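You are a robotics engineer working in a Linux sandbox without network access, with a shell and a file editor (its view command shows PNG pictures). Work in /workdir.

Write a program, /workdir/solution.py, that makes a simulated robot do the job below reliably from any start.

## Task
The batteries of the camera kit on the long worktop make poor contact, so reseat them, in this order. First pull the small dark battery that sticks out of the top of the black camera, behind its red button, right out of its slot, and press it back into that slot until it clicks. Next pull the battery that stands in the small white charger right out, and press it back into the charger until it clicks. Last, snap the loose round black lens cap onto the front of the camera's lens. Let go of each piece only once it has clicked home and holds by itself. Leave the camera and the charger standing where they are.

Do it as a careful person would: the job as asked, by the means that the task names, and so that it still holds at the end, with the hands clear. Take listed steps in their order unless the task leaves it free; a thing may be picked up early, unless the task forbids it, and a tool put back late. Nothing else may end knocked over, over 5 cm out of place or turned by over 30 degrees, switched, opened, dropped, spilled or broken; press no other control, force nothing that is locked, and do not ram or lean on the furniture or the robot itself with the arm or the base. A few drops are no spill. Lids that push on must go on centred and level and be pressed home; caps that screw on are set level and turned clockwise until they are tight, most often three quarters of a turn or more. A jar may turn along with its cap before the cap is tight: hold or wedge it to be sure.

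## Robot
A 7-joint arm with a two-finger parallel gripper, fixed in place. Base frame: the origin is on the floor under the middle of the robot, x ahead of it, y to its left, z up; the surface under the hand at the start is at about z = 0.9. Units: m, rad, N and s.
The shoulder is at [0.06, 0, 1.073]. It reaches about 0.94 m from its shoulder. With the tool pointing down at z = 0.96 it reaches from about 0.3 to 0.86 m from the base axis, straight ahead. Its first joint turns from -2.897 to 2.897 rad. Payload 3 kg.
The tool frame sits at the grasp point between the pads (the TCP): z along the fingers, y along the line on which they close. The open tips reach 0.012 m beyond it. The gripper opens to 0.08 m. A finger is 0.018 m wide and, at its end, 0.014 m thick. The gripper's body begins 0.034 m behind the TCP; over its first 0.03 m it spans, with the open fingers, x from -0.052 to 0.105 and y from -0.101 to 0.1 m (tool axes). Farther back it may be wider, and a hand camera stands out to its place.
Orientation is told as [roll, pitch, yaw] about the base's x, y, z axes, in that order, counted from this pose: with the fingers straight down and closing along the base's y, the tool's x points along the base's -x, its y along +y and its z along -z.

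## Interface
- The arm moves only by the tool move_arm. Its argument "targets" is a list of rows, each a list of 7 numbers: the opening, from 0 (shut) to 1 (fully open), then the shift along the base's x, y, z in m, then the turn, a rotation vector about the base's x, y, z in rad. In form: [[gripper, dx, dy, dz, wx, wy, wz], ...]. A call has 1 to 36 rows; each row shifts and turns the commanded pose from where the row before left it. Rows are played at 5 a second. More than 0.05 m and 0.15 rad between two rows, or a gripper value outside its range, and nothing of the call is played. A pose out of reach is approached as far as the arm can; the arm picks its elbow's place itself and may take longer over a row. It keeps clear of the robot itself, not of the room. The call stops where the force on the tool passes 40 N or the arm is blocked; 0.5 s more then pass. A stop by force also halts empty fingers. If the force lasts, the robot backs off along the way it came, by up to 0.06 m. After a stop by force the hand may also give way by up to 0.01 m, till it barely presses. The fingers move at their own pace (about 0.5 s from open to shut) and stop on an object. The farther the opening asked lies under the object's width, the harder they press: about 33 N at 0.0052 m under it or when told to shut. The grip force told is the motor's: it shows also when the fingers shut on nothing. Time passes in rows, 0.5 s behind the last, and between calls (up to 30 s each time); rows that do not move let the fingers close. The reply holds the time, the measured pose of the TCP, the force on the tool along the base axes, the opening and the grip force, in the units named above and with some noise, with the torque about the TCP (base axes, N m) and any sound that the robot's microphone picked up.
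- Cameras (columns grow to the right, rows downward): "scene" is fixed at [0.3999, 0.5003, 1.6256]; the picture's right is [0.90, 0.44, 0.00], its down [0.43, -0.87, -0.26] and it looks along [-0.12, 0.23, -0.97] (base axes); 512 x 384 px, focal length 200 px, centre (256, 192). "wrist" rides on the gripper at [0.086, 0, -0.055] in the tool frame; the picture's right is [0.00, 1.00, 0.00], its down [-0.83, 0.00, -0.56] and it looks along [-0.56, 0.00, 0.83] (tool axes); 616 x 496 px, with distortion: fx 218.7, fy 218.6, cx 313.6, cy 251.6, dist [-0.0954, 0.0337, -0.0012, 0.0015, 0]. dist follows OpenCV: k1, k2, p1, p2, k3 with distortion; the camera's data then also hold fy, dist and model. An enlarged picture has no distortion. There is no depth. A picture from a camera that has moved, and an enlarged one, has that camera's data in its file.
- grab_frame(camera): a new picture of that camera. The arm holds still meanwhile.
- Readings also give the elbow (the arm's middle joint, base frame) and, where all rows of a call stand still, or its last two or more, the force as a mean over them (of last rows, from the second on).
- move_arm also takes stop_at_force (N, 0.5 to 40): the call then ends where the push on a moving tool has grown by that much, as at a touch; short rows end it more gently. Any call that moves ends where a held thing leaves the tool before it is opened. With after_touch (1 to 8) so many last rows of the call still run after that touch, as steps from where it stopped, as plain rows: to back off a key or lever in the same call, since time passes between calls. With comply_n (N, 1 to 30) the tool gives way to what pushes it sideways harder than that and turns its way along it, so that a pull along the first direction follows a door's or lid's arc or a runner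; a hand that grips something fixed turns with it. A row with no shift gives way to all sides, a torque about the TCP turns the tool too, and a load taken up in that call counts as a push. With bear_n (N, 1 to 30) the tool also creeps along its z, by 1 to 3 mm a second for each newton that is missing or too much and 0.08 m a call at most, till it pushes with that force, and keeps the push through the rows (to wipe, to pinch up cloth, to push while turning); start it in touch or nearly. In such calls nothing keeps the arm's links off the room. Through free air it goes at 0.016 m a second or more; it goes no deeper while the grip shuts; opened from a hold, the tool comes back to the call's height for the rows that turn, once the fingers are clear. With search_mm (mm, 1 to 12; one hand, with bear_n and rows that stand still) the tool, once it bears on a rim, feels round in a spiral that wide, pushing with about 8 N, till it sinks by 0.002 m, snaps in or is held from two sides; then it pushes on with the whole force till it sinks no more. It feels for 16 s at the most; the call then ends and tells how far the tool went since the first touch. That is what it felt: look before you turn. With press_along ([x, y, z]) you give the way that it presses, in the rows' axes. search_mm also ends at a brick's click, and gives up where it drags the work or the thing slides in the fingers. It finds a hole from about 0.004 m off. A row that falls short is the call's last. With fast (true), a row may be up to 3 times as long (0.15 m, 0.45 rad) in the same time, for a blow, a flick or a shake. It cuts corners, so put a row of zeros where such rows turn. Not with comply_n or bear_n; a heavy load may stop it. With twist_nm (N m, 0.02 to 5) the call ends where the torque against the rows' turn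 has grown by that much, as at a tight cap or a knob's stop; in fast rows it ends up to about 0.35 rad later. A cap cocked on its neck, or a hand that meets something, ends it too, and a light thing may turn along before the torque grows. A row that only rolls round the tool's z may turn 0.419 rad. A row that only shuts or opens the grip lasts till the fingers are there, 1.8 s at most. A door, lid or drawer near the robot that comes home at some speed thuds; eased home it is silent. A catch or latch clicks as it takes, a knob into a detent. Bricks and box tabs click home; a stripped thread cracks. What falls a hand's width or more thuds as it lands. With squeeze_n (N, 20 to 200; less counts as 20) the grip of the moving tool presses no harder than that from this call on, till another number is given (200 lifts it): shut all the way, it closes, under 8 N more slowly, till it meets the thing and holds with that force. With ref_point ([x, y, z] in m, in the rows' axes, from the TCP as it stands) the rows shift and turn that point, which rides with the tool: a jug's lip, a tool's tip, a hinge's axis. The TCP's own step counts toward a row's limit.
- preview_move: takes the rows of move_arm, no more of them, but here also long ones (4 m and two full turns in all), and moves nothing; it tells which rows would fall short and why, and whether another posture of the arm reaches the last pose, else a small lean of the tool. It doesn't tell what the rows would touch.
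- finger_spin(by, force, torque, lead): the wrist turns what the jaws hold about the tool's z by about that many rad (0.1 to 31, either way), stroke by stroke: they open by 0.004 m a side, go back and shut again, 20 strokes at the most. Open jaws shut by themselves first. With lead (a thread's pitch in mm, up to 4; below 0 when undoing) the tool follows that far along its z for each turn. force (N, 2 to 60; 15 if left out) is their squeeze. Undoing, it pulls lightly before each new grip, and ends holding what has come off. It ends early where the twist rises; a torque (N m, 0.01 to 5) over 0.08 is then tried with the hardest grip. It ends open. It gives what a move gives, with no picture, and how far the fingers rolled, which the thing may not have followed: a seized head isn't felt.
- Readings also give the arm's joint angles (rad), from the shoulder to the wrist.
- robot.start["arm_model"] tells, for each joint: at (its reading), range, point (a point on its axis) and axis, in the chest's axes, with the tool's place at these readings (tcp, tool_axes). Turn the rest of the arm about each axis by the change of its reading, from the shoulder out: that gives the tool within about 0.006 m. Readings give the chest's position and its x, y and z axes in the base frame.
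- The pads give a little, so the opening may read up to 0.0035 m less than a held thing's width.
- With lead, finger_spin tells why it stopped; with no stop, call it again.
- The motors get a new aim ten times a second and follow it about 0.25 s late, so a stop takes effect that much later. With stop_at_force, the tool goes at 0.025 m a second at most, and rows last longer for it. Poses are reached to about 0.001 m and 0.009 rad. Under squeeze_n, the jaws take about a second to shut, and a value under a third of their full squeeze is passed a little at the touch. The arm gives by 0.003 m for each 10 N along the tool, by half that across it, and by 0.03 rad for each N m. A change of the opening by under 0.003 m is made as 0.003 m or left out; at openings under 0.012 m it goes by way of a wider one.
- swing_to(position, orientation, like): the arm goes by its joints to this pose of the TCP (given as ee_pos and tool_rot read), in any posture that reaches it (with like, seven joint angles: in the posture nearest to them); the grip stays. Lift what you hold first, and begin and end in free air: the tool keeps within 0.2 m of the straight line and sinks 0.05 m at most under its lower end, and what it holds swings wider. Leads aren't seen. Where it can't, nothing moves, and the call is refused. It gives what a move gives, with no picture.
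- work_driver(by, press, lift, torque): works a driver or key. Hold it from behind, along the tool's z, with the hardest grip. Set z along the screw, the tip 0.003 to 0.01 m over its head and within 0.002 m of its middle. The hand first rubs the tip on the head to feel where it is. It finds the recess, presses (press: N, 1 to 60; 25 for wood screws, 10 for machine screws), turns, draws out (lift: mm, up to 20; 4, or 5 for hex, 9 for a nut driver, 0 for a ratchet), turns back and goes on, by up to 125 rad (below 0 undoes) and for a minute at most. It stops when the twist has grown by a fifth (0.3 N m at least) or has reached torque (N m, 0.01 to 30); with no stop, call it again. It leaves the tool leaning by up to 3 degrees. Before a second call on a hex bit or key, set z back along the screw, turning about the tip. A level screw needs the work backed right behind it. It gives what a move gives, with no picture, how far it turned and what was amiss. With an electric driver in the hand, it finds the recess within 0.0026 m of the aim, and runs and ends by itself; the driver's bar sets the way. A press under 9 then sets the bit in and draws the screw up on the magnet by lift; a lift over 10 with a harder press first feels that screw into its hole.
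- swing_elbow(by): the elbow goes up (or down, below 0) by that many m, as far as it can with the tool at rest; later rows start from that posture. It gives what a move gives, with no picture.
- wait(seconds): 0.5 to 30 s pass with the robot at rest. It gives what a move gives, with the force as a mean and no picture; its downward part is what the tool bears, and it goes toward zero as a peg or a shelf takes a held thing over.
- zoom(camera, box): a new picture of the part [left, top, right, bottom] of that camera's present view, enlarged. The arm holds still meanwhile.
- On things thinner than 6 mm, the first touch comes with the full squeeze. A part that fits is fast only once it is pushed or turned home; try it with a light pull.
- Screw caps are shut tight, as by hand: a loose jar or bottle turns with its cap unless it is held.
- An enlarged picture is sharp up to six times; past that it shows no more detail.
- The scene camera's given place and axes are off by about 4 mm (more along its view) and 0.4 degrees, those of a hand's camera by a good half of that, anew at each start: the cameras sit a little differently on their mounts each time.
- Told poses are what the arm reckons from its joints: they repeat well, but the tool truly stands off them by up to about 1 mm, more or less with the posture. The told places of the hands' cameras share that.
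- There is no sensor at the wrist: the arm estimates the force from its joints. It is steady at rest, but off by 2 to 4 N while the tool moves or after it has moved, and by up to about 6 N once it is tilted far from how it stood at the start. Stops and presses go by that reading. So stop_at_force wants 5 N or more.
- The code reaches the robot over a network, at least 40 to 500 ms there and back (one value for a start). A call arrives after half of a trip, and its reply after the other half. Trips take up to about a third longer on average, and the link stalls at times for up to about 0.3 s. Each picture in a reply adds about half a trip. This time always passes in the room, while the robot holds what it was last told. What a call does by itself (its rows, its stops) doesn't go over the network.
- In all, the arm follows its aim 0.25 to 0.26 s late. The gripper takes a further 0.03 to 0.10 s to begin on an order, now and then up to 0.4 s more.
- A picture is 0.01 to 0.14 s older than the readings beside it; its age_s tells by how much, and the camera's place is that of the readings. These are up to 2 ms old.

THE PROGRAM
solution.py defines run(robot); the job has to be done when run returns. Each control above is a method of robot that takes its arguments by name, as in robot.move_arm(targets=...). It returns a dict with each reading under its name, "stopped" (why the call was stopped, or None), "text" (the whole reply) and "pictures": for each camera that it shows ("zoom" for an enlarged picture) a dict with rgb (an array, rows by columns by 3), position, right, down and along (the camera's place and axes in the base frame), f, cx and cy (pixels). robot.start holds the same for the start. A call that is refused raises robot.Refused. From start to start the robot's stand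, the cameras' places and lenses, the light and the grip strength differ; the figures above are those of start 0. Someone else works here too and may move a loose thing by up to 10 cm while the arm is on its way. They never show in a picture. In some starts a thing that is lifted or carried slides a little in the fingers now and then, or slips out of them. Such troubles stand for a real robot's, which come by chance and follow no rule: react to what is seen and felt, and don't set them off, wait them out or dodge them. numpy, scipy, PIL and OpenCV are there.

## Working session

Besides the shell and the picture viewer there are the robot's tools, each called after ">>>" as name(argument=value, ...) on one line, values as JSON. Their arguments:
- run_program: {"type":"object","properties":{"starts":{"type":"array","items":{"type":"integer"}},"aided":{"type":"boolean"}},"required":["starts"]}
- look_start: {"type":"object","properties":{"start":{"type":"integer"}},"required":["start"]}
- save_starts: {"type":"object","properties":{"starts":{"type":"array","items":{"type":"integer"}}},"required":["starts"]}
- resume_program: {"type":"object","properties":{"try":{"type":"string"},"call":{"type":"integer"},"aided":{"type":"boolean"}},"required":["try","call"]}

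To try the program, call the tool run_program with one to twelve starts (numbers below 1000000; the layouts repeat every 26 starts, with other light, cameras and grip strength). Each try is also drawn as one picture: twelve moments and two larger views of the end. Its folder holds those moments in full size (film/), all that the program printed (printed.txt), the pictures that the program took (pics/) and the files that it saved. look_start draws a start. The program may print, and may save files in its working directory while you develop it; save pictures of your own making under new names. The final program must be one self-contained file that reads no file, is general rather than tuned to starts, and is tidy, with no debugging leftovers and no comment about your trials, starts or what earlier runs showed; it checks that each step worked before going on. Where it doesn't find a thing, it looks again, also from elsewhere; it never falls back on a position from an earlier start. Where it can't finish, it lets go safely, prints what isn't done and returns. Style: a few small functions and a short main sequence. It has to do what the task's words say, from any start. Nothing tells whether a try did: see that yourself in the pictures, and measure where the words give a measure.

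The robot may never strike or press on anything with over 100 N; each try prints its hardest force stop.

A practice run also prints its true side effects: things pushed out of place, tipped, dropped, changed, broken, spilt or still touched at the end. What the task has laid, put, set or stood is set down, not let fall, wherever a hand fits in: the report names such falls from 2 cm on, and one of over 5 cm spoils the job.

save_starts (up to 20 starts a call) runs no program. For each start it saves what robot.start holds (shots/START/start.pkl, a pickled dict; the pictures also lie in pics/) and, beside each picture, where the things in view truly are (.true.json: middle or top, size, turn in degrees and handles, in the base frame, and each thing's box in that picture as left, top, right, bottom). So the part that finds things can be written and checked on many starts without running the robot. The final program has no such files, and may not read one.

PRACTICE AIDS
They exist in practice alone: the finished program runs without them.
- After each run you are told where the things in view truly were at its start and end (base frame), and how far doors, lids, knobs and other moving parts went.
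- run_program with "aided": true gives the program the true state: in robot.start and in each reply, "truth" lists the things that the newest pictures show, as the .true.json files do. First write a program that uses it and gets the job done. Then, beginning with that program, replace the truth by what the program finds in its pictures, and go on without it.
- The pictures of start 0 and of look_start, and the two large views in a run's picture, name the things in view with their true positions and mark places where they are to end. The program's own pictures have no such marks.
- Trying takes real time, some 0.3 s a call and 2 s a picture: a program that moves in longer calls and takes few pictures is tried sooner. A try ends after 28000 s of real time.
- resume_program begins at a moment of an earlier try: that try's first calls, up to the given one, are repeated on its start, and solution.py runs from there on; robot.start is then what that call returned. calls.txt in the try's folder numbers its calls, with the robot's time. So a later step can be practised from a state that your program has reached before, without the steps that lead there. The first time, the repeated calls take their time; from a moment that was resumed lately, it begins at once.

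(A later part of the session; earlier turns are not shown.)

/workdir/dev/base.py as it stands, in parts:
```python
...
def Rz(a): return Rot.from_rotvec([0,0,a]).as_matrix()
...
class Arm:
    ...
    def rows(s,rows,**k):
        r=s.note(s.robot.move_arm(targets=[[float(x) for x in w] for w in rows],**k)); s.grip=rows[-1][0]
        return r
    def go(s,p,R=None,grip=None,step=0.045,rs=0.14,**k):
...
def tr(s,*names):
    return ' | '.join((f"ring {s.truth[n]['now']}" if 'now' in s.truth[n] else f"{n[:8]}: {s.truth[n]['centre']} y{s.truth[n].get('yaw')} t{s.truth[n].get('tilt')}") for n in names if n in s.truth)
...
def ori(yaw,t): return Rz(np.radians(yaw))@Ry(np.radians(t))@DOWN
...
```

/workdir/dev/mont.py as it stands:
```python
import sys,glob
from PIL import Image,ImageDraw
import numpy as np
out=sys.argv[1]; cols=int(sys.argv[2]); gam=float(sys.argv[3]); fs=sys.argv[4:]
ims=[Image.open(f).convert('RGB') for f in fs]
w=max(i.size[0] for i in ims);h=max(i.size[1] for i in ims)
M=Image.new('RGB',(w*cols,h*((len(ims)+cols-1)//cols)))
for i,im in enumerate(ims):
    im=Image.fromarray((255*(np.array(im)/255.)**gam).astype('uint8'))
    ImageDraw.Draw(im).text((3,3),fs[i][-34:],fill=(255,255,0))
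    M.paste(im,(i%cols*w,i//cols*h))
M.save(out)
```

>>> resume_program(try="013_start0", call=16, aided=true)

```text
start 0: the program ran to its end; ended at 79 s after 96 calls; force stops 0; side effects: camera was pushed out of place; camera/cap is still touched; picture: runs/024_start0/film.png
truly, at the start (base frame, m): camera middle [0.36, 0.626, 0.948], turned 0.0 degrees; battery charger middle [0.15, 0.676, 0.921], turned 0.0 degrees; lens focus ring middle [0.362, 0.582, 0.937], turned to 0.0 degrees (shut 0.0, open 90.0); shutter button middle [0.308, 0.599, 0.973], slid to -0.0 (shut 0.0, open 0.002); camera power button middle [0.308, 0.622, 0.973], slid to -0.0 (shut 0.0, open 0.002); camera battery middle [0.311, 0.649, 0.962], turned 0.0 degrees; mode dial middle [0.404, 0.637, 0.978], turned to 0.0 degrees (shut 0.0, open 200.0); spare battery middle [0.15, 0.682, 0.947], turned 0.0 degrees
truly, at the end (base frame, m): camera middle [0.303, 0.768, 0.948], turned 27.0 degrees; battery charger middle [0.15, 0.676, 0.921], turned 0.0 degrees; lens focus ring middle [0.325, 0.729, 0.937], turned to 8.7 degrees (shut 0.0, open 90.0); lens cap middle [0.342, 0.694, 0.936], turned -131.0 degrees; shutter button middle [0.269, 0.72, 0.973], slid to -0.0 (shut 0.0, open 0.002); mode dial middle [0.337, 0.798, 0.978], turned to 0.0 degrees (shut 0.0, open 200.0); camera battery middle [0.249, 0.766, 0.962], turned 27.0 degrees; spare battery middle [0.15, 0.682, 0.947], turned 0.0 degrees; battery charger cord middle [0.169, 0.85, 0.935]; teaspoon middle [0.63, 0.56, 0.907], turned 10.0 degrees; battery charger plug middle [0.18, 0.951, 1.07], turned 0.0 degrees; kettle base cord middle [0.632, 0.898, 0.93]; kettle base plug middle [0.57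, 0.951, 1.07], turned 0.0 degrees; kettle switch middle [0.753, 0.847, 0.938], turned to 0.0 degrees (shut 0.0, open 14.0); kettle middle [0.777, 0.75, 1.014], turned 180.0 degrees
truly, parts that move: lens focus ring turns from 0 (shut) to 90 (open) degrees: 0 at the start, 0 to 8.8 on the way, 8.7 at the end; shutter button slides from 0 (shut) to 2 (open) mm: -0 at the start, -0 to -0 on the way, -0 at the end; camera power button slides from 0 (shut) to 2 (open) mm: -0 at the start, -0 to -0 on the way, -0 at the end; mode dial turns from 0 (shut) to 200 (open) degrees: 0 at the start, 0 to 0 on the way, 0 at the end; kettle switch turns from 0 (shut) to 14 (open) degrees: 0 at the start, 0 to 0 on the way, 0 at the end
565, 0.935] y-174.0 t89
  down 2 [ 0.3 -2.9  8.6] camera: [0.359, 0.631, 0.948] y2.0 t1 | lens cap: [0.364, 0.565, 0.935] y-174.0 t89
  down 3 [ 0.3 -4.5 10.1] camera: [0.359, 0.631, 0.948] y2.0 t1 | lens cap: [0.364, 0.565, 0.935] y-174.0 t89
  down 4 [ 0.1 -5.1 11.3] camera: [0.359, 0.631, 0.949] y2.0 t1 | lens cap: [0.364, 0.565, 0.935] y-175.0 t89
  down 5 [-0.1 -5.6 13.1] camera: [0.359, 0.631, 0.949] y2.0 t1 | lens cap: [0.364, 0.565, 0.934] y-177.0 t90
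  down 6 [-0.4 -6.5 14.1] camera: [0.36, 0.631, 0.949] y2.0 t2 | lens cap: [0.364, 0.565, 0.934] y176.0 t91
  down 7 [-0.5 -8.  15.3] camera: [0.36, 0.631, 0.95] y2.0 t3 | lens cap: [0.364, 0.565, 0.933] y173.0 t91
TRIAL 0.004 [] [] None [-0.5 -8.  15.3] moved [0.    0.001 0.002] yaw 1.0 2.0 capoff [ 0.0017 -0.0661 -0.017 ] ring 0.8
  down 0.006 [-0.4 -4.1  8.3] camera: [0.361, 0.634, 0.949] y1.0 t2 | lens cap: [0.364, 0.567, 0.934] y171.0 t91
TRIAL 0.006 [0.008] [] None [ 0.4 -2.5  5.8] moved [-0.003  0.009  0.001] yaw 0.0 3.0 capoff [ 0.0015 -0.0672 -0.015 ] ring 1.7
  down 0.006 [ 0.7 -2.9  7.2] camera: [0.357, 0.645, 0.949] y3.0 t2 | lens cap: [0.363, 0.579, 0.934] y174.0 t91
TRIAL 0.006 [0.015] [] None [-0.1 -3.5  6.3] moved [-0.005  0.015  0.001] yaw 2.0 6.0 capoff [ 0.0019 -0.0676 -0.015 ] ring 2.5
  down 0.006 [ 1.4 -1.9  7.8] camera: [0.351, 0.664, 0.949] y8.0 t2 | lens cap: [0.362, 0.599, 0.934] y178.0 t91
TRIAL 0.006 [0.025] [] None [-0.1 -3.7  5.9] moved [-0.006  0.025  0.001] yaw 6.0 9.0 capoff [ 0.0025 -0.0672 -0.015 ] ring 3.0
  down 0.008 [ 0.5 -3.3  9.2] camera: [0.343, 0.693, 0.949] y12.0 t2 | lens cap: [0.358, 0.628, 0.934] y-180.0 t91
TRIAL 0.008 [0.008] [] None [ 0.5 -4.3  8.8] moved [-0.004  0.007  0.001] yaw 9.0 13.0 capoff [ 0.0022 -0.0662 -0.015 ] ring 3.4
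  down 0.008 [ 1.1 -2.9  7.8] camera: [0.337, 0.704, 0.95] y15.0 t3 | lens cap: [0.356, 0.641, 0.933] y-175.0 t91
TRIAL 0.008 [0.015] [] None [-0.8 -1.9  2.4] moved [-0.006  0.017  0.   ] yaw 12.0 17.0 capoff [-0.0021 -0.0684 -0.019 ] ring 8.4
  down 0.004 [-0.6 -1.1  4.8] camera: [0.329, 0.727, 0.948] y18.0 t0 | lens cap: [0.352, 0.663, 0.936] y-137.0 t85
TRIAL 0.004 [0.015] [] None [ 0.  -0.6  5. ] moved [-0.01   0.013  0.   ] yaw 18.0 22.0 capoff [ 0.0027 -0.068  -0.012 ] ring 8.7
  down 0.004 [-1.4 -1.3  4.5] camera: [0.318, 0.746, 0.948] y23.0 t0 | lens cap: [0.346, 0.684, 0.936] y-132.0 t86
TRIAL 0.004 [0.025] [] None [-0.4 -3.4  3.2] moved [-0.015  0.022  0.   ] yaw 23.0 27.0 capoff [ 0.0031 -0.0689 -0.012 ] ring 8.8
```

```bash
cd /workdir; head -5 runs/024_start0/printed.txt; python3 dev/mont.py m.png 3 0.5 $(ls runs/024_start0/pics/*zoom.png | tail -n +7 | head -18 | awk 'NR%3==0')
```

```text
  down 0.004 [ 0.  -2.3  5.7] camera: [0.359, 0.631, 0.948] y2.0 t0 | lens cap: [0.363, 0.564, 0.936] y-173.0 t89
  down 0 [ 0.  -2.7  7.1] camera: [0.359, 0.631, 0.948] y2.0 t0 | lens cap: [0.363, 0.564, 0.935] y-173.0 t89
  down 1 [ 0.7 -3.3  8. ] camera: [0.359, 0.632, 0.948] y2.0 t0 | lens cap: [0.363, 0.565, 0.935] y-174.0 t89
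  down 2 [ 0.3 -2.9  8.6] camera: [0.359, 0.631, 0.948] y2.0 t1 | lens cap: [0.364, 0.565, 0.935] y-174.0 t89
  down 3 [ 0.3 -4.5 10.1] camera: [0.359, 0.631, 0.948] y2.0 t1 | lens cap: [0.364, 0.565, 0.935] y-174.0 t89
```

View /workdir/m.png

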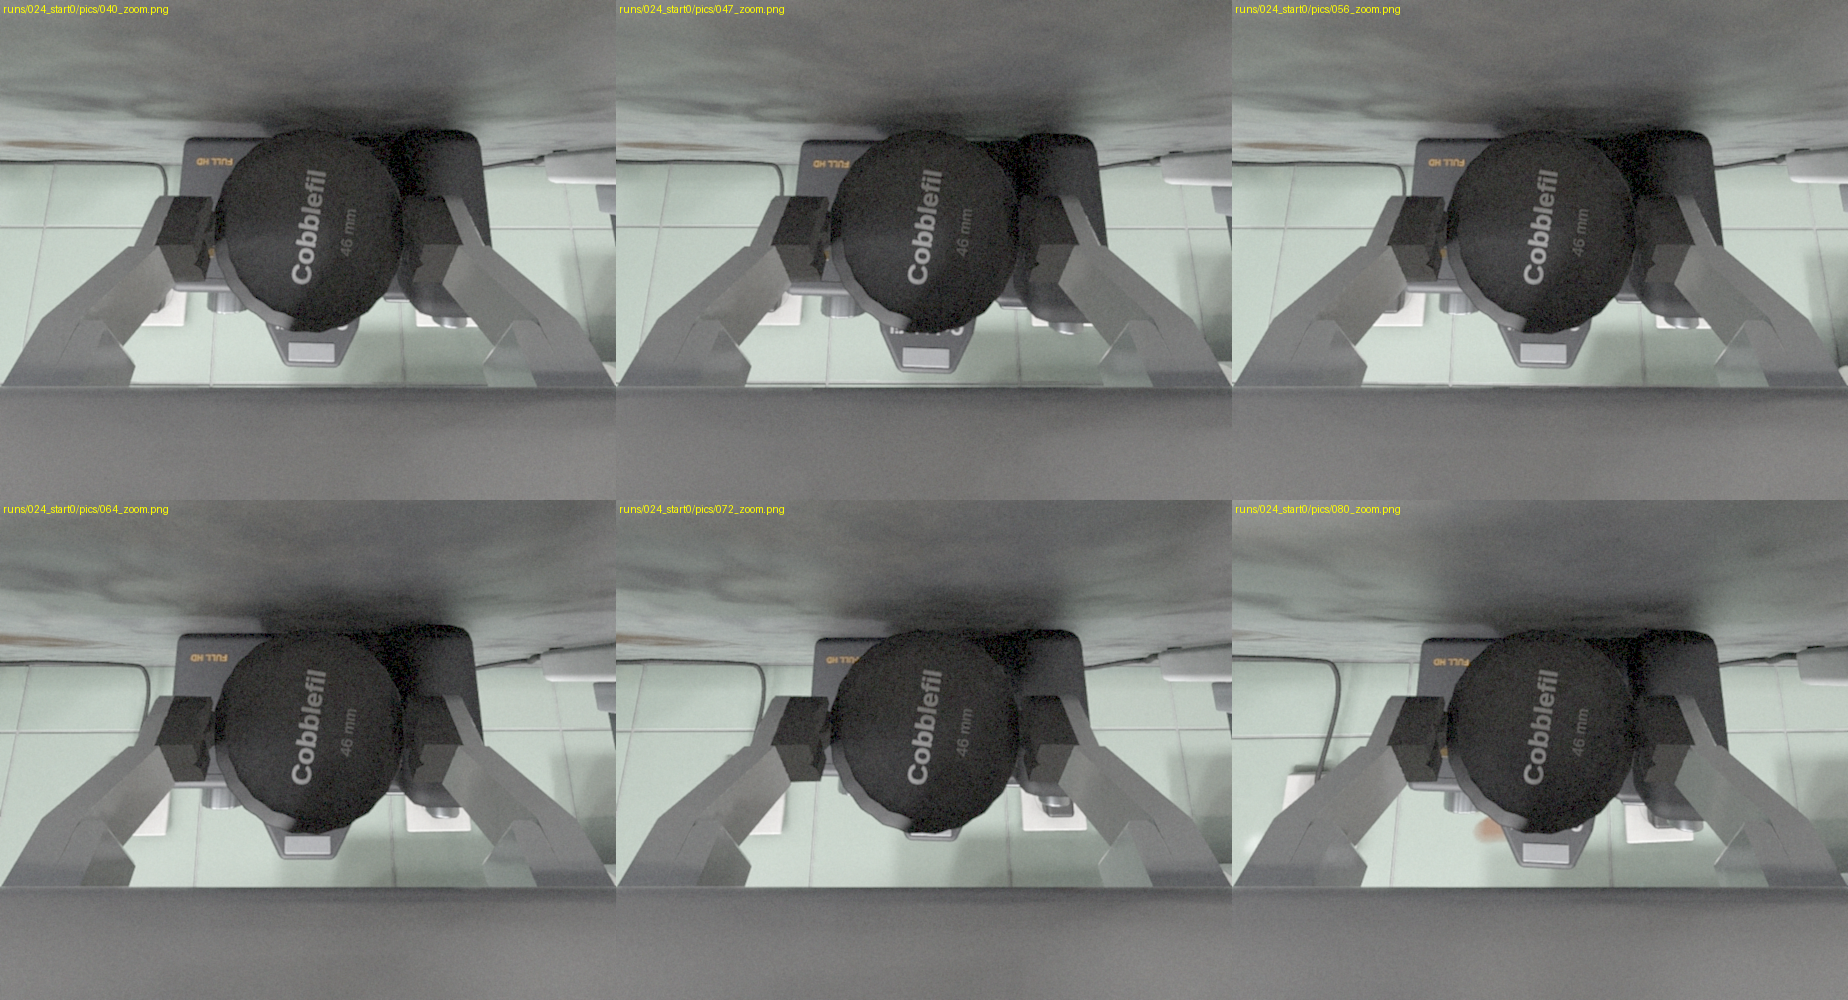

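```bash
cd /workdir; cat > dev/e20.py <<'E'
def aim(a,off=(0,0,0)):
    a.zb(a.p,0.08)
    c=a.truth['camera']; yaw=np.radians(c['yaw']); K=Rz(yaw)
    Ct=a.R.T@(np.array(a.truth['lens cap']['centre'])-a.p)
    L=np.array(c['centre'])+K@(np.array([0.002,-0.0665,-0.011])+off); n=K@[0,1,0]
    R=K@ori(90,-42); return L-R@Ct,R,n
def heard(r): return [l for l in r['text'].split('\n') if 'heard' in l]
def popoff(a,n,y0=0.63):
    back=max(0,a.truth['camera']['centre'][1]-y0)
    r=a.rows([[0,0,-0.005,0,0,0,0]]*int(min(36,back/0.005+1))); print('   back',heard(r))
    if 'pop' not in r['text']:
        for w in range(6):
            r=a.rows([[0,*(-n*0.002-[0,0,0.002]),0,0,0]])
            if 'pop' in r['text']: break
        else: print('still on'); return False
    return True
def trial(a,fwd,side,pitch,N):
    P,R,n=aim(a); u=np.cross(n,[0,0,1])
    a.go(P-n*0.005,R,step=0.02); a.go(P+n*0.000,R); a.zb(a.p,0.08); c0=a.truth['camera']; f0=np.array(a.r['force']); print('TRIAL',fwd,side,pitch)
    for i in range(N):
        r=a.rows([[0,*(n*fwd+u*side+[0,0,-0.002]),*(u*pitch)]]); a.zb(a.p,0.08); print('  ',i,np.round(np.array(a.r['force'])-f0,1),a.tr('camera','lens cap'),heard(r))
        if 'snap' in r['text'] or (i>2 and a.r['force'][2]-f0[2]<4): break
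    a.rows([[0,*(-n*0.002+[0,0,0.002*i]),*(-u*pitch*i)]]); 
    if 'snap' in r['text'] and not popoff(a,n): return False
    a.rows([[0,*(-n*0.015),0,0,0]])
    return a.r['opening']>0.05
def run(robot):
    a=Arm(robot); a.watch=('camera','lens cap','lens focus ring'); a.grip=0
    for t in ((0.001,0,0,10),(0.0008,-0.0004,0,10),(0.001,0,-0.006,10)):
        if not trial(a,*t): return
E
cat dev/base.py dev/e20.py > solution.py
```

```text
(no output)
```

>>> resume_program(try="013_start0", call=16, aided=true)

```text
start 0: the program ran to its end; ended at 49 s after 45 calls; force stops 0; side effects: camera/cap is still touched; picture: runs/025_start0/film.png
truly, at the start (base frame, m): camera middle [0.36, 0.626, 0.948], turned 0.0 degrees; battery charger middle [0.15, 0.676, 0.921], turned 0.0 degrees; lens focus ring middle [0.362, 0.582, 0.937], turned to 0.0 degrees (shut 0.0, open 90.0); shutter button middle [0.308, 0.599, 0.973], slid to -0.0 (shut 0.0, open 0.002); camera power button middle [0.308, 0.622, 0.973], slid to -0.0 (shut 0.0, open 0.002); camera battery middle [0.311, 0.649, 0.962], turned 0.0 degrees; mode dial middle [0.404, 0.637, 0.978], turned to 0.0 degrees (shut 0.0, open 200.0); spare battery middle [0.15, 0.682, 0.947], turned 0.0 degrees
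truly, at the end (base frame, m): camera middle [0.359, 0.635, 0.948], turned 2.0 degrees; battery charger middle [0.15, 0.676, 0.921], turned 0.0 degrees; lens focus ring middle [0.363, 0.592, 0.937], turned to 1.4 degrees (shut 0.0, open 90.0); lens cap middle [0.362, 0.552, 0.935], turned -170.0 degrees; shutter button middle [0.308, 0.607, 0.973], slid to -0.0 (shut 0.0, open 0.002); mode dial middle [0.403, 0.648, 0.978], turned to 0.0 degrees (shut 0.0, open 200.0); camera battery middle [0.309, 0.657, 0.962], turned 2.0 degrees; spare battery middle [0.15, 0.682, 0.947], turned 0.0 degrees; teaspoon middle [0.63, 0.56, 0.907], turned 10.0 degrees; battery charger cord middle [0.169, 0.85, 0.935]; kettle base cord middle [0.632, 0.898, 0.93]
truly, parts that move: lens focus ring turns from 0 (shut) to 90 (open) degrees: 0 at the start, 0 to 1.4 on the way, 1.4 at the end; shutter button slides from 0 (shut) to 2 (open) mm: -0 at the start, -0 to -0 on the way, -0 at the end; camera power button slides from 0 (shut) to 2 (open) mm: -0 at the start, -0 to -0 on the way, -0 at the end; mode dial turns from 0 (shut) to 200 (open) degrees: 0 at the start, 0 to 0 on the way, 0 at the end
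TRIAL 0.001 0 0
   0 [ 0.2 -0.6  3. ] camera: [0.361, 0.627, 0.948] y1.0 t0 | lens cap: [0.363, 0.56, 0.936] y178.0 t90 []
   1 [ 0.4 -2.2  5.7] camera: [0.361, 0.627, 0.948] y1.0 t0 | lens cap: [0.363, 0.56, 0.936] y178.0 t90 []
   2 [-0.5 -3.5  8.3] camera: [0.36, 0.628, 0.948] y1.0 t1 | lens cap: [0.364, 0.561, 0.935] y177.0 t91 []
   3 [ 0.5 -5.  10.9] camera: [0.36, 0.628, 0.949] y2.0 t1 | lens cap: [0.364, 0.562, 0.934] y177.0 t91 ['heard: snap']
   back ['heard: pop']
TRIAL 0.0008 -0.0004 0
   0 [ 0.1 -2.3  3.9] camera: [0.36, 0.629, 0.948] y0.0 t0 | lens cap: [0.362, 0.562, 0.936] y179.0 t90 []
   1 [ 0.8 -4.3  6.1] camera: [0.36, 0.629, 0.948] y0.0 t0 | lens cap: [0.362, 0.562, 0.936] y178.0 t90 []
   2 [ 1.6 -3.8  8. ] camera: [0.36, 0.629, 0.948] y0.0 t1 | lens cap: [0.362, 0.562, 0.935] y177.0 t90 []
   3 [ 0.9 -0.2  2.2] camera: [0.36, 0.631, 0.948] y1.0 t0 | lens cap: [0.36, 0.565, 0.929] y-175.0 t89 []
TRIAL 0.001 0 -0.006
   0 [ 1.4 -0.9  2. ] camera: [0.36, 0.633, 0.948] y1.0 t0 | lens cap: [0.363, 0.566, 0.936] y-174.0 t89 []
   1 [ 1.  -1.6  5. ] camera: [0.36, 0.633, 0.948] y1.0 t0 | lens cap: [0.363, 0.566, 0.936] y-173.0 t89 []
   2 [ 1.5 -3.5  8. ] camera: [0.359, 0.633, 0.948] y1.0 t0 | lens cap: [0.363, 0.566, 0.935] y-172.0 t89 []
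   3 [ 0.4  1.  -1.5] camera: [0.359, 0.635, 0.948] y2.0 t0 | lens cap: [0.362, 0.569, 0.929] y-167.0 t88 []
```

```bash
cd /workdir; cat > dev/e21.py <<'E'
def aim(a,off=(0,0,0)):
    a.zb(a.p,0.08)
    c=a.truth['camera']; yaw=np.radians(c['yaw']); K=Rz(yaw)
    Ct=a.R.T@(np.array(a.truth['lens cap']['centre'])-a.p)
    L=np.array(c['centre'])+K@(np.array([0.002,-0.0665,-0.011])+off); n=K@[0,1,0]
    R=K@ori(90,-42); return L-R@Ct,R,n
def heard(r): return [l[7:] for l in r['text'].split('\n') if 'heard' in l]
def popoff(a,n):
    for w in range(8):
        r=a.rows([[0,*(-n*0.003-[0,0,0.001]),0,0,0]])
        if 'pop' in r['text']: return True
    print('still on'); return False
def trial(a,fwd,side,down,k):
    P,R,n=aim(a); u=np.cross(n,[0,0,1])
    a.go(P-n*0.005,R,step=0.02); a.go(P+n*0.000,R); c0=a.truth['camera']; t0=a.truth['lens cap']['tilt']; f0=np.array(a.r['force'])
    r=a.rows([[0,*((n*fwd+u*side+[0,0,-down])/k/1000),0,0,0]]*k); a.zb(a.p,0.08); c=a.truth['camera']
    print('T',fwd,side,down,k,heard(r),np.round(np.array(r['force'])-f0,1),'mv',np.round(1000*(np.array(c['centre'])-c0['centre'])),'yaw',c0['yaw'],c['yaw'],'tilt',c['tilt'],'cap',t0,a.truth['lens cap']['tilt'],a.truth['lens cap']['centre'][2])
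    a.rows([[0,*(-n*0.002+[0,0,down/1000]),0,0,0]]); 
    if 'snap' in r['text'] and 'pop' not in a.r['text'] and not popoff(a,n): return False
    a.rows([[0,*(-n*0.012),0,0,0]])
    return a.r['opening']>0.05
def run(robot):
    a=Arm(robot); a.watch=('camera','lens cap','lens focus ring'); a.grip=0
    for rep in range(2):
      for t in TR:
        if not trial(a,*t): return
TR=((5,0,9,1),(5,-1.5,9,1),(8,-2,9,1),(5,0,9,4),(5,-1.5,9,4),(8,-2,9,4),(8,-4,9,1),(12,-4,9,1),(7,-2,13,1))
E
cat dev/base.py dev/e21.py > solution.py
```

```text
(no output)
```

>>> resume_program(try="013_start0", call=16, aided=true)

```text
start 0: the program ran to its end; ended at 114 s after 130 calls; force stops 0; side effects: camera was pushed out of place; camera/cap is still touched; picture: runs/026_start0/film.png
truly, at the start (base frame, m): camera middle [0.36, 0.626, 0.948], turned 0.0 degrees; battery charger middle [0.15, 0.676, 0.921], turned 0.0 degrees; lens focus ring middle [0.362, 0.582, 0.937], turned to 0.0 degrees (shut 0.0, open 90.0); shutter button middle [0.308, 0.599, 0.973], slid to -0.0 (shut 0.0, open 0.002); camera power button middle [0.308, 0.622, 0.973], slid to -0.0 (shut 0.0, open 0.002); camera battery middle [0.311, 0.649, 0.962], turned 0.0 degrees; mode dial middle [0.404, 0.637, 0.978], turned to 0.0 degrees (shut 0.0, open 200.0); spare battery middle [0.15, 0.682, 0.947], turned 0.0 degrees
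truly, at the end (base frame, m): camera middle [0.291, 0.747, 0.948], turned 42.0 degrees; battery charger middle [0.15, 0.676, 0.921], turned 0.0 degrees; lens focus ring middle [0.321, 0.716, 0.937], turned to 32.0 degrees (shut 0.0, open 90.0); lens cap middle [0.343, 0.684, 0.936], turned -104.0 degrees; shutter button middle [0.27, 0.692, 0.973], slid to -0.0 (shut 0.0, open 0.002); mode dial middle [0.316, 0.785, 0.978], turned to 0.0 degrees (shut 0.0, open 200.0); camera battery middle [0.238, 0.732, 0.962], turned 42.0 degrees; spare battery middle [0.15, 0.682, 0.947], turned 0.0 degrees; battery charger cord middle [0.169, 0.85, 0.935]; teaspoon middle [0.63, 0.56, 0.907], turned 10.0 degrees; battery charger plug middle [0.18, 0.951, 1.07], turned 0.0 degrees; kettle base cord middle [0.632, 0.898, 0.93]; kettle base plug middle [0.57, 0.951, 1.07], turned 0.0 degrees; kettle switch middle [0.753, 0.847, 0.938], turned to 0.0 degrees (shut 0.0, open 14.0); kettle middle [0.777, 0.75, 1.014], turned 180.0 degrees
truly, parts that move: lens focus ring turns from 0 (shut) to 90 (open) degrees: 0 at the start, 0 to 32.1 on the way, 32 at the end; shutter button slides from 0 (shut) to 2 (open) mm: -0 at the start, -0 to -0 on the way, -0 at the end; camera power button slides from 0 (shut) to 2 (open) mm: -0 at the start, -0 to -0 on the way, -0 at the end; mode dial turns from 0 (shut) to 200 (open) degrees: 0 at the start, 0 to 0 on the way, 0 at the end; kettle switch turns from 0 (shut) to 14 (open) degrees: 0 at the start, 0 to 0 on the way, 0 at the end
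T 5 0 9 1 [] [-1.4 -2.3  4.8] mv [-2.  4.  0.] yaw 1.0 3.0 tilt 0 cap 90 89 0.929
T 5 -1.5 9 1 ['snap'] [ 1.1 -3.9 12.5] mv [-1.  3.  0.] yaw 2.0 4.0 tilt 1 cap 89 90 0.935
T 8 -2 9 1 [] [ 0.4 -2.2  5.9] mv [-3.  7.  0.] yaw 3.0 6.0 tilt 0 cap 90 89 0.929
T 5 0 9 4 [] [-0.9 -2.9  6. ] mv [-2.  3.  0.] yaw 6.0 8.0 tilt 0 cap 89 88 0.929
T 5 -1.5 9 4 [] [-1.8 -0.2  3.2] mv [-1.  3.  0.] yaw 7.0 8.0 tilt 0 cap 87 87 0.929
T 8 -2 9 4 [] [ 0.5 -0.1  4.2] mv [-2.  6.  0.] yaw 8.0 10.0 tilt 0 cap 87 87 0.929
T 8 -4 9 1 [] [ 1.5 -0.7  3.4] mv [-2.  6.  0.] yaw 11.0 12.0 tilt 0 cap 87 86 0.929
T 12 -4 9 1 [] [ 0.3 -1.   4.4] mv [-5. 10.  0.] yaw 12.0 16.0 tilt 0 cap 86 86 0.929
T 7 -2 13 1 [] [-1.2 -3.3  7.8] mv [-2.  4.  0.] yaw 16.0 19.0 tilt 0 cap 85 85 0.929
T 5 0 9 1 [] [-0.8 -1.1  2.8] mv [-1.  3.  0.] yaw 19.0 21.0 tilt 0 cap 85 85 0.929
T 5 -1.5 9 1 [] [1.4 1.2 3.4] mv [-2.  3.  0.] yaw 22.0 23.0 tilt 0 cap 85 84 0.929
T 8 -2 9 1 [] [ 0.  -2.7  3.2] mv [-3.  6.  0.] yaw 24.0 25.0 tilt 0 cap 84 85 0.929
T 5 0 9 4 [] [-1.3 -1.6  2.9] mv [-2.  4.  0.] yaw 26.0 28.0 tilt 0 cap 85 85 0.929
T 5 -1.5 9 4 [] [-0.2 -0.9  1.8] mv [-2.  3.  0.] yaw 28.0 30.0 tilt 0 cap 85 85 0.929
T 8 -2 9 4 [] [ 0.7 -0.1  2.8] mv [-3.  6.  0.] yaw 31.0 33.0 tilt 0 cap 84 84 0.929
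T 8 -4 9 1 [] [ 1.6 -0.8  2.8] mv [-4.  5.  0.] yaw 34.0 36.0 tilt 0 cap 85 85 0.929
T 12 -4 9 1 [] [ 1.4 -1.7  3.4] mv [-8.  8.  0.] yaw 37.0 39.0 tilt 0 cap 85 84 0.929
T 7 -2 13 1 [] [ 0.9 -4.4 10.4] mv [-3.  3.  0.] yaw 41.0 42.0 tilt 0 cap 83 82 0.929
```

```bash
cd /workdir; cat > dev/e22.py <<'E'
def aim(a,off=(0,0,0)):
    a.zb(a.p,0.08)
    c=a.truth['camera']; yaw=np.radians(c['yaw']); K=Rz(yaw); k=a.truth['lens cap']
    Ct=a.R.T@(np.array(k['centre'])-a.p)
    now=np.degrees(np.arcsin(np.clip((a.R[:,2]@(K@[0,1,0])),-1,1)))
    L=np.array(c['centre'])+K@(np.array([0.002,-0.0665,-0.011])+off); n=K@[0,1,0]
    R=K@ori(90,-(now+90-k['tilt'])); return L-R@Ct,R,n
def heard(r): return [l[7:] for l in r['text'].split('\n') if 'heard' in l]
def popoff(a,n,y0=0.62):
    back=a.truth['camera']['centre'][1]-y0
    if back>0:
        r=a.rows([[0,0,-0.005,0,0,0,0]]*int(min(36,back/0.005+1)))
        if 'pop' in r['text']: print('   popped on way back'); return True
    for w in range(8):
        r=a.rows([[0,*(-n*0.003-[0,0,0.0015]),0,0,0]])
        if 'pop' in r['text']: return True
    print('still on'); return False
def trial(a,gap,down,steps):
    P,R,n=aim(a); u=np.cross(n,[0,0,1])
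    a.go(P-n*0.006,R,step=0.02); a.go(P-n*gap/1000-[0,0,0],R); c0=a.truth['camera']; f0=np.array(a.r['force'])
    if down: a.rows([[0,*(n*down/3000-[0,0,down/1000]),0,0,0]])
    a.zb(a.p,0.08); t0=a.truth['lens cap']['tilt']; f1=np.round(np.array(a.r['force'])-f0,1)
    r=a.rows([[0,*(n*d/1000),0,0,0] for d in steps],fast=True); a.zb(a.p,0.08); c=a.truth['camera']
    print('T',gap,down,steps,heard(r),f1,'mv',np.round(1000*(np.array(c['centre'])-c0['centre'])),'yaw',c0['yaw'],c['yaw'],'tilt',c['tilt'],'cap',t0,a.truth['lens cap']['tilt'],a.truth['lens cap']['centre'][2])
    if down: a.rows([[0,0,0,down/1000,0,0,0]]); 
    if heard(r)[-1:] and heard(r)[-1].endswith('snap') and not (down and 'pop' in a.r['text']) and not popoff(a,n): return False
    a.rows([[0,*(-n*0.012),0,0,0]])
    return a.r['opening']>0.05 and c['centre'][1]<0.87
def run(robot):
    a=Arm(robot); a.watch=('camera','lens cap','lens focus ring'); a.grip=0
    for rep in range(3):
      for t in TR:
        if not trial(a,*t): return
TR=((3,0,[60,-30]),(5,0,[60,-30]),(1,3,[60,-30]),(3,0,[40]),(0,5,[60,-30]))
E
cat dev/base.py dev/e22.py > solution.py
```

```text
(no output)
```

>>> resume_program(try="013_start0", call=16, aided=true)

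```text
start 0: the program ran to its end; ended at 54 s after 48 calls; force stops 0; side effects: camera/cap is still touched; picture: runs/027_start0/film.png
truly, at the start (base frame, m): camera middle [0.36, 0.626, 0.948], turned 0.0 degrees; battery charger middle [0.15, 0.676, 0.921], turned 0.0 degrees; lens focus ring middle [0.362, 0.582, 0.937], turned to 0.0 degrees (shut 0.0, open 90.0); shutter button middle [0.308, 0.599, 0.973], slid to -0.0 (shut 0.0, open 0.002); camera power button middle [0.308, 0.622, 0.973], slid to -0.0 (shut 0.0, open 0.002); camera battery middle [0.311, 0.649, 0.962], turned 0.0 degrees; mode dial middle [0.404, 0.637, 0.978], turned to 0.0 degrees (shut 0.0, open 200.0); spare battery middle [0.15, 0.682, 0.947], turned 0.0 degrees
truly, at the end (base frame, m): camera middle [0.329, 0.911, 0.948], turned 9.0 degrees; battery charger middle [0.15, 0.676, 0.921], turned 0.0 degrees; lens focus ring middle [0.338, 0.868, 0.937], turned to 0.4 degrees (shut 0.0, open 90.0); lens cap middle [0.346, 0.811, 0.937], turned -172.0 degrees; shutter button middle [0.282, 0.876, 0.973], slid to -0.0 (shut 0.0, open 0.002); mode dial middle [0.371, 0.929, 0.978], turned to 0.0 degrees (shut 0.0, open 200.0); camera battery middle [0.277, 0.926, 0.962], turned 9.0 degrees; battery charger cord middle [0.169, 0.85, 0.935]; battery charger plug middle [0.18, 0.951, 1.07], turned 0.0 degrees; kettle base plug middle [0.57, 0.951, 1.07], turned 0.0 degrees; kettle base cord middle [0.632, 0.898, 0.93]; teaspoon middle [0.63, 0.56, 0.907], turned 10.0 degrees; kettle switch middle [0.753, 0.847, 0.938], turned to 0.0 degrees (shut 0.0, open 14.0); jar of chickpeas middle [0.264, 0.899, 1.342], turned 17.0 degrees; kettle middle [0.777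, 0.75, 1.014], turned 180.0 degrees; jar of corn flakes middle [0.152, 0.899, 1.342], turned 9.0 degrees
truly, parts that move: lens focus ring turns from 0 (shut) to 90 (open) degrees: 0 at the start, 0 to 0.4 on the way, 0.4 at the end; shutter button slides from 0 (shut) to 2 (open) mm: -0 at the start, -0 to -0 on the way, -0 at the end; camera power button slides from 0 (shut) to 2 (open) mm: -0 at the start, -0 to -0 on the way, -0 at the end; mode dial turns from 0 (shut) to 200 (open) degrees: 0 at the start, 0 to 0 on the way, 0 at the end; kettle switch turns from 0 (shut) to 14 (open) degrees: 0 at the start, 0 to 0 on the way, 0 at the end
T 3 0 [60, -30] [] [0. 0. 0.] mv [-1. 49.  0.] yaw 0.0 0.0 tilt 0 cap 90 90 0.937
T 5 0 [60, -30] [] [0. 0. 0.] mv [-3. 47.  0.] yaw 0.0 1.0 tilt 0 cap 90 90 0.937
T 1 3 [60, -30] [] [-0.6 -2.4  3.6] mv [-5. 51.  0.] yaw 1.0 3.0 tilt 0 cap 90 90 0.935
T 3 0 [40] [] [0. 0. 0.] mv [-4. 37.  0.] yaw 3.0 4.0 tilt 0 cap 90 90 0.937
T 0 5 [60, -30] [] [ 0.2 -3.2  5.1] mv [-9. 52.  0.] yaw 4.0 7.0 tilt 0 cap 90 92 0.931
T 3 0 [60, -30] [] [0. 0. 0.] mv [-9. 49.  0.] yaw 7.0 9.0 tilt 0 cap 90 90 0.937
```

```bash
cd /workdir; cat > dev/tap.py <<'E'
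def aim(a,off=(0,0,0)):
    a.zb(a.p,0.08)
    c=a.truth['camera']; yaw=np.radians(c['yaw']); K=Rz(yaw); k=a.truth['lens cap']
    Ct=a.R.T@(np.array(k['centre'])-a.p)
    now=np.degrees(np.arcsin(np.clip((a.R[:,2]@(K@[0,1,0])),-1,1)))
    L=np.array(c['centre'])+K@(np.array([0.002,-0.0665,-0.011])+off); n=K@[0,1,0]
    R=K@ori(90,-(now+90-k['tilt'])); return L-R@Ct,R,n
def heard(r): return [l[7:] for l in r['text'].split('\n') if 'heard' in l]
def popoff(a,n,home=(0.36,0.60)):
    c=a.truth['camera']; d=np.array([*home,0.948])-c['centre']; d[2]=0; w=-np.radians(c['yaw'])
    k=int(min(36,np.linalg.norm(d)/0.006+3))
    r=a.rows([[0,*(d/k),0,0,w/k]]*k,ref_point=[float(x) for x in np.array(c['centre'])-a.p])
    if heard(r): print('   back',heard(r),r['stopped']); return True
    n=Rz(w)@n
    for w in range(8):
        r=a.rows([[0,*(-n*0.003-[0,0,0.0015]),0,0,0]])
        if 'pop' in r['text']: return True
    print('still on'); return False
def trial(a,run,steps,down=0,off=(0,0,0)):
    P,R,n=aim(a,np.array(off)/1000); u=np.cross(n,[0,0,1])
    S=P-n*run/1000+[0,0,down*run/1000]
    a.go(S,R,step=0.03); a.go(S,R); c0=a.truth['camera']; e=np.round((a.p-S)*1000,1)
    r=a.rows([[0,*((n-[0,0,down])*d/1000),0,0,0] for d in steps],fast=True); a.zb(a.p,0.08); c=a.truth['camera']
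    print('T',run,steps,down,off,heard(r),e,'mv',np.round(1000*(np.array(c['centre'])-c0['centre'])),'yaw',c0['yaw'],c['yaw'],'cap',a.truth['lens cap']['tilt'],a.truth['lens cap']['centre'][2],c['centre'][1])
    if heard(r)[-1:] and heard(r)[-1].endswith('snap') and not popoff(a,n): return False
    a.rows([[0,*(-n*0.012),0,0,0]])
    return a.r['opening']>0.05 and c['centre'][1]<0.87
def run(robot):
    a=Arm(robot); a.watch=('camera','lens cap','lens focus ring'); a.grip=0
    for t in TR:
        if not trial(a,*t): return
E
(cat dev/base.py dev/tap.py; echo "TR=[(r,[70]) for r in range(54,33,-2)]*2") > solution.py
```

```text
(no output)
```

>>> resume_program(try="013_start0", call=16, aided=true)

```text
start 0: the program ran to its end; ended at 123 s after 88 calls; force stops 0; side effects: camera was pushed out of place; picture: runs/028_start0/film.png
truly, at the start (base frame, m): camera middle [0.36, 0.626, 0.948], turned 0.0 degrees; battery charger middle [0.15, 0.676, 0.921], turned 0.0 degrees; lens focus ring middle [0.362, 0.582, 0.937], turned to 0.0 degrees (shut 0.0, open 90.0); shutter button middle [0.308, 0.599, 0.973], slid to -0.0 (shut 0.0, open 0.002); camera power button middle [0.308, 0.622, 0.973], slid to -0.0 (shut 0.0, open 0.002); camera battery middle [0.311, 0.649, 0.962], turned 0.0 degrees; mode dial middle [0.404, 0.637, 0.978], turned to 0.0 degrees (shut 0.0, open 200.0); spare battery middle [0.15, 0.682, 0.947], turned 0.0 degrees
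truly, at the end (base frame, m): camera middle [0.342, 0.88, 0.948], turned 12.0 degrees; battery charger middle [0.15, 0.676, 0.921], turned 0.0 degrees; lens focus ring middle [0.353, 0.837, 0.937], turned to 10.1 degrees (shut 0.0, open 90.0); lens cap middle [0.363, 0.762, 0.905], turned -115.0 degrees; shutter button middle [0.297, 0.843, 0.973], slid to -0.0 (shut 0.0, open 0.002); mode dial middle [0.383, 0.9, 0.978], turned to 0.0 degrees (shut 0.0, open 200.0); camera battery middle [0.289, 0.893, 0.962], turned 12.0 degrees; battery charger cord middle [0.169, 0.85, 0.935]; battery charger plug middle [0.18, 0.951, 1.07], turned 0.0 degrees; kettle base plug middle [0.57, 0.951, 1.07], turned 0.0 degrees; kettle base cord middle [0.632, 0.898, 0.93]; teaspoon middle [0.63, 0.56, 0.907], turned 10.0 degrees; kettle switch middle [0.753, 0.847, 0.938], turned to 0.0 degrees (shut 0.0, open 14.0); jar of chickpeas middle [0.264, 0.899, 1.342], turned 17.0 degrees; kettle middle [0.777, 0.75, 1.014], turned 180.0 degrees
truly, parts that move: lens focus ring turns from 0 (shut) to 90 (open) degrees: 0 at the start, 0 to 10.1 on the way, 10.1 at the end; shutter button slides from 0 (shut) to 2 (open) mm: -0 at the start, -0 to -0 on the way, -0 at the end; camera power button slides from 0 (shut) to 2 (open) mm: -0 at the start, -0 to -0 on the way, -0 at the end; mode dial turns from 0 (shut) to 200 (open) degrees: 0 at the start, 0 to 0 on the way, 0 at the end; kettle switch turns from 0 (shut) to 14 (open) degrees: 0 at the start, 0 to 0 on the way, 0 at the end
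T 54 [70] 0 (0, 0, 0) ['snap'] [0.2 0.4 0.2] mv [ 1. 15.  0.] yaw 0.0 0.0 cap 90 0.937 0.641
   back ['pop'] None
T 52 [70] 0 (0, 0, 0) [] [ 0.1 -0.   0.1] mv [-4. 20.  0.] yaw 0.0 4.0 cap 90 0.937 0.657
T 50 [70] 0 (0, 0, 0) ['snap'] [ 0.6 -0.9 -0.3] mv [-1. 18.  0.] yaw 4.0 4.0 cap 90 0.937 0.675
   back ['pop'] None
T 48 [70] 0 (0, 0, 0) [] [-0.5 -0.1 -0.1] mv [-2. 21.  0.] yaw 1.0 1.0 cap 91 0.938 0.641
T 46 [70] 0 (0, 0, 0) ['snap'] [ 0.3 -0.8 -0.5] mv [ 0. 24.  0.] yaw 1.0 1.0 cap 90 0.937 0.665
   back ['pop'] None
T 44 [70] 0 (0, 0, 0) ['snap'] [0.1 0.4 0.6] mv [ 0. 25.  0.] yaw 1.0 1.0 cap 90 0.937 0.688
   back ['pop'] None
T 42 [70] 0 (0, 0, 0) ['snap'] [0.1 0.1 1.2] mv [ 0. 27.  0.] yaw 1.0 1.0 cap 90 0.937 0.715
   back ['pop'] None
T 40 [70] 0 (0, 0, 0) [] [-0.1  0.8  0.2] mv [-1. 30.  0.] yaw 1.0 1.0 cap 91 0.938 0.747
T 38 [70] 0 (0, 0, 0) ['snap'] [-0.9  0.4 -0.6] mv [-1. 30.  0.] yaw 1.0 1.0 cap 91 0.936 0.778
   back ['pop'] None
T 36 [70] 0 (0, 0, 0) ['snap'] [ 0.  -0.1  0.1] mv [ 0. 37.  0.] yaw 1.0 2.0 cap 90 0.937 0.816
   back ['pop'] None
T 34 [70] 0 (0, 0, 0) [] [-0.  -0.1  0.2] mv [-7. 38.  0.] yaw 2.0 7.0 cap 90 0.937 0.853
T 54 [70] 0 (0, 0, 0) ['snap'] [ 1.1 -0.4 -1.1] mv [-1. 15.  0.] yaw 7.0 8.0 cap 90 0.937 0.868
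   back ['pop'] None
STOP stopped in row 8: the held thing left the tool; the commanded pose is now the measured one
T 52 [70] 0 (0, 0, 0) [] [-0.1 -0.6 -0.6] mv [-5. 12.  0.] yaw 8.0 12.0 cap 0 0.905 0.88
```

```bash
cd /workdir; python3 - <<'E'
s=open('dev/tap.py').read()
i=s.index('def popoff'); j=s.index('def trial')
s=s[:i]+'''def popoff(a,n):
    for w in range(8):
        r=a.rows([[0,*(-n*0.012-[0,0,0.0015*(w>1)]),0,0,0]])
        if 'pop' in r['text']: return True
    print('still on'); return False
'''+s[j:]
s=s.replace("print('T',run,steps,down,off,heard(r),e,'mv',np.round(1000*(np.array(c['centre'])-c0['centre'])),'yaw',c0['yaw'],c['yaw'],'cap',a.truth['lens cap']['tilt'],a.truth['lens cap']['centre'][2],c['centre'][1])",
"print(run,steps,down,*off,'OK' if heard(r) else '--',*e,'mv',round(1000*(c['centre'][1]-c0['centre'][1])),'dy',c['yaw']-c0['yaw'],a.truth['lens cap']['tilt'])")
open('dev/tap.py','w').write(s)
E
(cat dev/base.py dev/tap.py; echo "TR=[(40,[52]),(43,[56]),(47,[60])]*9") > solution.py
```

```text
(no output)
```

>>> resume_program(try="013_start0", call=16, aided=true)

```text
start 0: the program ran to its end; ended at 74 s after 74 calls; force stops 0; side effects: camera was pushed out of place; camera/cap is still touched; picture: runs/029_start0/film.png
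truly, at the start (base frame, m): camera middle [0.36, 0.626, 0.948], turned 0.0 degrees; battery charger middle [0.15, 0.676, 0.921], turned 0.0 degrees; lens focus ring middle [0.362, 0.582, 0.937], turned to 0.0 degrees (shut 0.0, open 90.0); shutter button middle [0.308, 0.599, 0.973], slid to -0.0 (shut 0.0, open 0.002); camera power button middle [0.308, 0.622, 0.973], slid to -0.0 (shut 0.0, open 0.002); camera battery middle [0.311, 0.649, 0.962], turned 0.0 degrees; mode dial middle [0.404, 0.637, 0.978], turned to 0.0 degrees (shut 0.0, open 200.0); spare battery middle [0.15, 0.682, 0.947], turned 0.0 degrees
truly, at the end (base frame, m): camera middle [0.365, 0.679, 0.948], turned -2.0 degrees; battery charger middle [0.15, 0.676, 0.921], turned 0.0 degrees; lens focus ring middle [0.365, 0.635, 0.937], turned to 5.0 degrees (shut 0.0, open 90.0); lens cap middle [0.361, 0.517, 0.929], turned 176.0 degrees; shutter button middle [0.312, 0.654, 0.973], slid to -0.0 (shut 0.0, open 0.002); mode dial middle [0.409, 0.688, 0.978], turned to 0.0 degrees (shut 0.0, open 200.0); camera battery middle [0.317, 0.704, 0.962], turned -2.0 degrees; spare battery middle [0.15, 0.682, 0.947], turned 0.0 degrees; teaspoon middle [0.63, 0.56, 0.907], turned 10.0 degrees; battery charger cord middle [0.169, 0.85, 0.935]
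truly, parts that move: lens focus ring turns from 0 (shut) to 90 (open) degrees: 0 at the start, 0 to 5 on the way, 5 at the end; shutter button slides from 0 (shut) to 2 (open) mm: -0 at the start, -0 to -0 on the way, -0 at the end; camera power button slides from 0 (shut) to 2 (open) mm: -0 at the start, -0 to -0 on the way, -0 at the end; mode dial turns from 0 (shut) to 200 (open) degrees: 0 at the start, 0 to 0 on the way, 0 at the end
40 [52] 0 0 0 0 -- 0.3 0.2 0.4 mv 13 dy 1.0 90
43 [56] 0 0 0 0 OK -0.3 0.0 -0.0 mv 12 dy 0.0 90
47 [60] 0 0 0 0 OK -0.4 -0.2 -0.0 mv 12 dy 0.0 90
40 [52] 0 0 0 0 OK 0.4 -0.3 -0.1 mv 11 dy 0.0 90
43 [56] 0 0 0 0 OK 0.3 -0.4 -0.4 mv 12 dy 0.0 90
47 [60] 0 0 0 0 OK 0.2 -0.1 -0.4 mv 12 dy 0.0 90
40 [52] 0 0 0 0 OK 0.3 0.0 0.2 mv 12 dy -1.0 90
43 [56] 0 0 0 0 OK -0.0 0.1 0.6 mv 12 dy -1.0 90
47 [60] 0 0 0 0 OK 1.1 0.4 0.5 mv 12 dy 0.0 90
still on
```

```bash
cd /workdir; (cat dev/base.py dev/tap.py; echo "TR=[(66,[80]),(86,[100])]*12") > solution.py
```

```text
(no output)
```

>>> resume_program(try="013_start0", call=16, aided=true)

```text
start 0: the program ran to its end; ended at 158 s after 184 calls; force stops 0; side effects: camera was pushed out of place; camera/cap is still touched; picture: runs/030_start0/film.png
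truly, at the start (base frame, m): camera middle [0.36, 0.626, 0.948], turned 0.0 degrees; battery charger middle [0.15, 0.676, 0.921], turned 0.0 degrees; lens focus ring middle [0.362, 0.582, 0.937], turned to 0.0 degrees (shut 0.0, open 90.0); shutter button middle [0.308, 0.599, 0.973], slid to -0.0 (shut 0.0, open 0.002); camera power button middle [0.308, 0.622, 0.973], slid to -0.0 (shut 0.0, open 0.002); camera battery middle [0.311, 0.649, 0.962], turned 0.0 degrees; mode dial middle [0.404, 0.637, 0.978], turned to 0.0 degrees (shut 0.0, open 200.0); spare battery middle [0.15, 0.682, 0.947], turned 0.0 degrees
truly, at the end (base frame, m): camera middle [0.301, 0.715, 0.948], turned 47.0 degrees; battery charger middle [0.15, 0.676, 0.921], turned 0.0 degrees; lens focus ring middle [0.334, 0.686, 0.937], turned to 13.1 degrees (shut 0.0, open 90.0); lens cap middle [0.359, 0.646, 0.937], turned -146.0 degrees; shutter button middle [0.285, 0.659, 0.973], slid to -0.0 (shut 0.0, open 0.002); mode dial middle [0.323, 0.755, 0.978], turned to 0.0 degrees (shut 0.0, open 200.0); camera battery middle [0.25, 0.695, 0.962], turned 47.0 degrees; spare battery middle [0.15, 0.682, 0.947], turned 0.0 degrees; teaspoon middle [0.63, 0.56, 0.907], turned 10.0 degrees; battery charger cord middle [0.169, 0.85, 0.935]; kettle base cord middle [0.632, 0.898, 0.93]; battery charger plug middle [0.18, 0.951, 1.07], turned 0.0 degrees; kettle base plug middle [0.57, 0.951, 1.07], turned 0.0 degrees; kettle middle [0.777, 0.75, 1.014], turned 180.0 degrees; kettle switch middle [0.753, 0.847, 0.938], turned to 0.0 degrees (shut 0.0, open 14.0)
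truly, parts that move: lens focus ring turns from 0 (shut) to 90 (open) degrees: 0 at the start, 0 to 13.2 on the way, 13.1 at the end; shutter button slides from 0 (shut) to 2 (open) mm: -0 at the start, -0 to -0 on the way, -0 at the end; camera power button slides from 0 (shut) to 2 (open) mm: -0 at the start, -0 to -0 on the way, -0 at the end; mode dial turns from 0 (shut) to 200 (open) degrees: 0 at the start, 0 to 0 on the way, 0 at the end; kettle switch turns from 0 (shut) to 14 (open) degrees: 0 at the start, 0 to 0 on the way, 0 at the end
66 [80] 0 0 0 0 OK -0.3 -0.0 0.5 mv 18 dy 0.0 90
86 [100] 0 0 0 0 -- 0.0 0.7 0.2 mv 24 dy 8.0 91
66 [80] 0 0 0 0 OK 0.9 0.2 0.4 mv 13 dy 0.0 90
86 [100] 0 0 0 0 -- 0.7 0.2 -0.0 mv 14 dy 4.0 90
66 [80] 0 0 0 0 -- 0.0 0.0 -0.0 mv 20 dy 7.0 90
86 [100] 0 0 0 0 OK 0.2 -0.4 0.0 mv 12 dy 1.0 90
66 [80] 0 0 0 0 OK 0.4 -0.2 -0.2 mv 13 dy 1.0 90
86 [100] 0 0 0 0 OK 0.3 0.4 -0.5 mv 11 dy 1.0 90
66 [80] 0 0 0 0 OK 0.6 0.0 -0.1 mv 12 dy 1.0 90
86 [100] 0 0 0 0 OK 0.2 -0.1 -0.0 mv 12 dy 0.0 90
66 [80] 0 0 0 0 OK 0.0 0.2 0.1 mv 12 dy 0.0 90
86 [100] 0 0 0 0 OK 0.1 0.5 0.2 mv 12 dy 1.0 90
66 [80] 0 0 0 0 OK -0.2 -0.3 0.9 mv 11 dy 1.0 90
86 [100] 0 0 0 0 OK 1.0 0.5 0.1 mv 12 dy 1.0 90
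66 [80] 0 0 0 0 OK 0.6 -0.5 -0.2 mv 14 dy 0.0 90
86 [100] 0 0 0 0 OK 0.1 -0.3 0.7 mv 12 dy 1.0 90
66 [80] 0 0 0 0 OK -0.1 -0.6 0.6 mv 12 dy 0.0 90
86 [100] 0 0 0 0 -- 0.2 0.7 -1.0 mv 15 dy 7.0 90
66 [80] 0 0 0 0 OK -0.0 -0.2 0.8 mv 11 dy 0.0 90
86 [100] 0 0 0 0 OK 0.1 0.4 0.3 mv 10 dy 1.0 90
66 [80] 0 0 0 0 OK -0.1 0.2 0.1 mv 11 dy 1.0 90
86 [100] 0 0 0 0 OK -0.3 0.1 -0.5 mv 11 dy 1.0 90
66 [80] 0 0 0 0 OK 1.3 -0.6 -0.0 mv 11 dy 0.0 90
86 [100] 0 0 0 0 -- 0.9 0.0 -0.8 mv 17 dy 12.0 90
```

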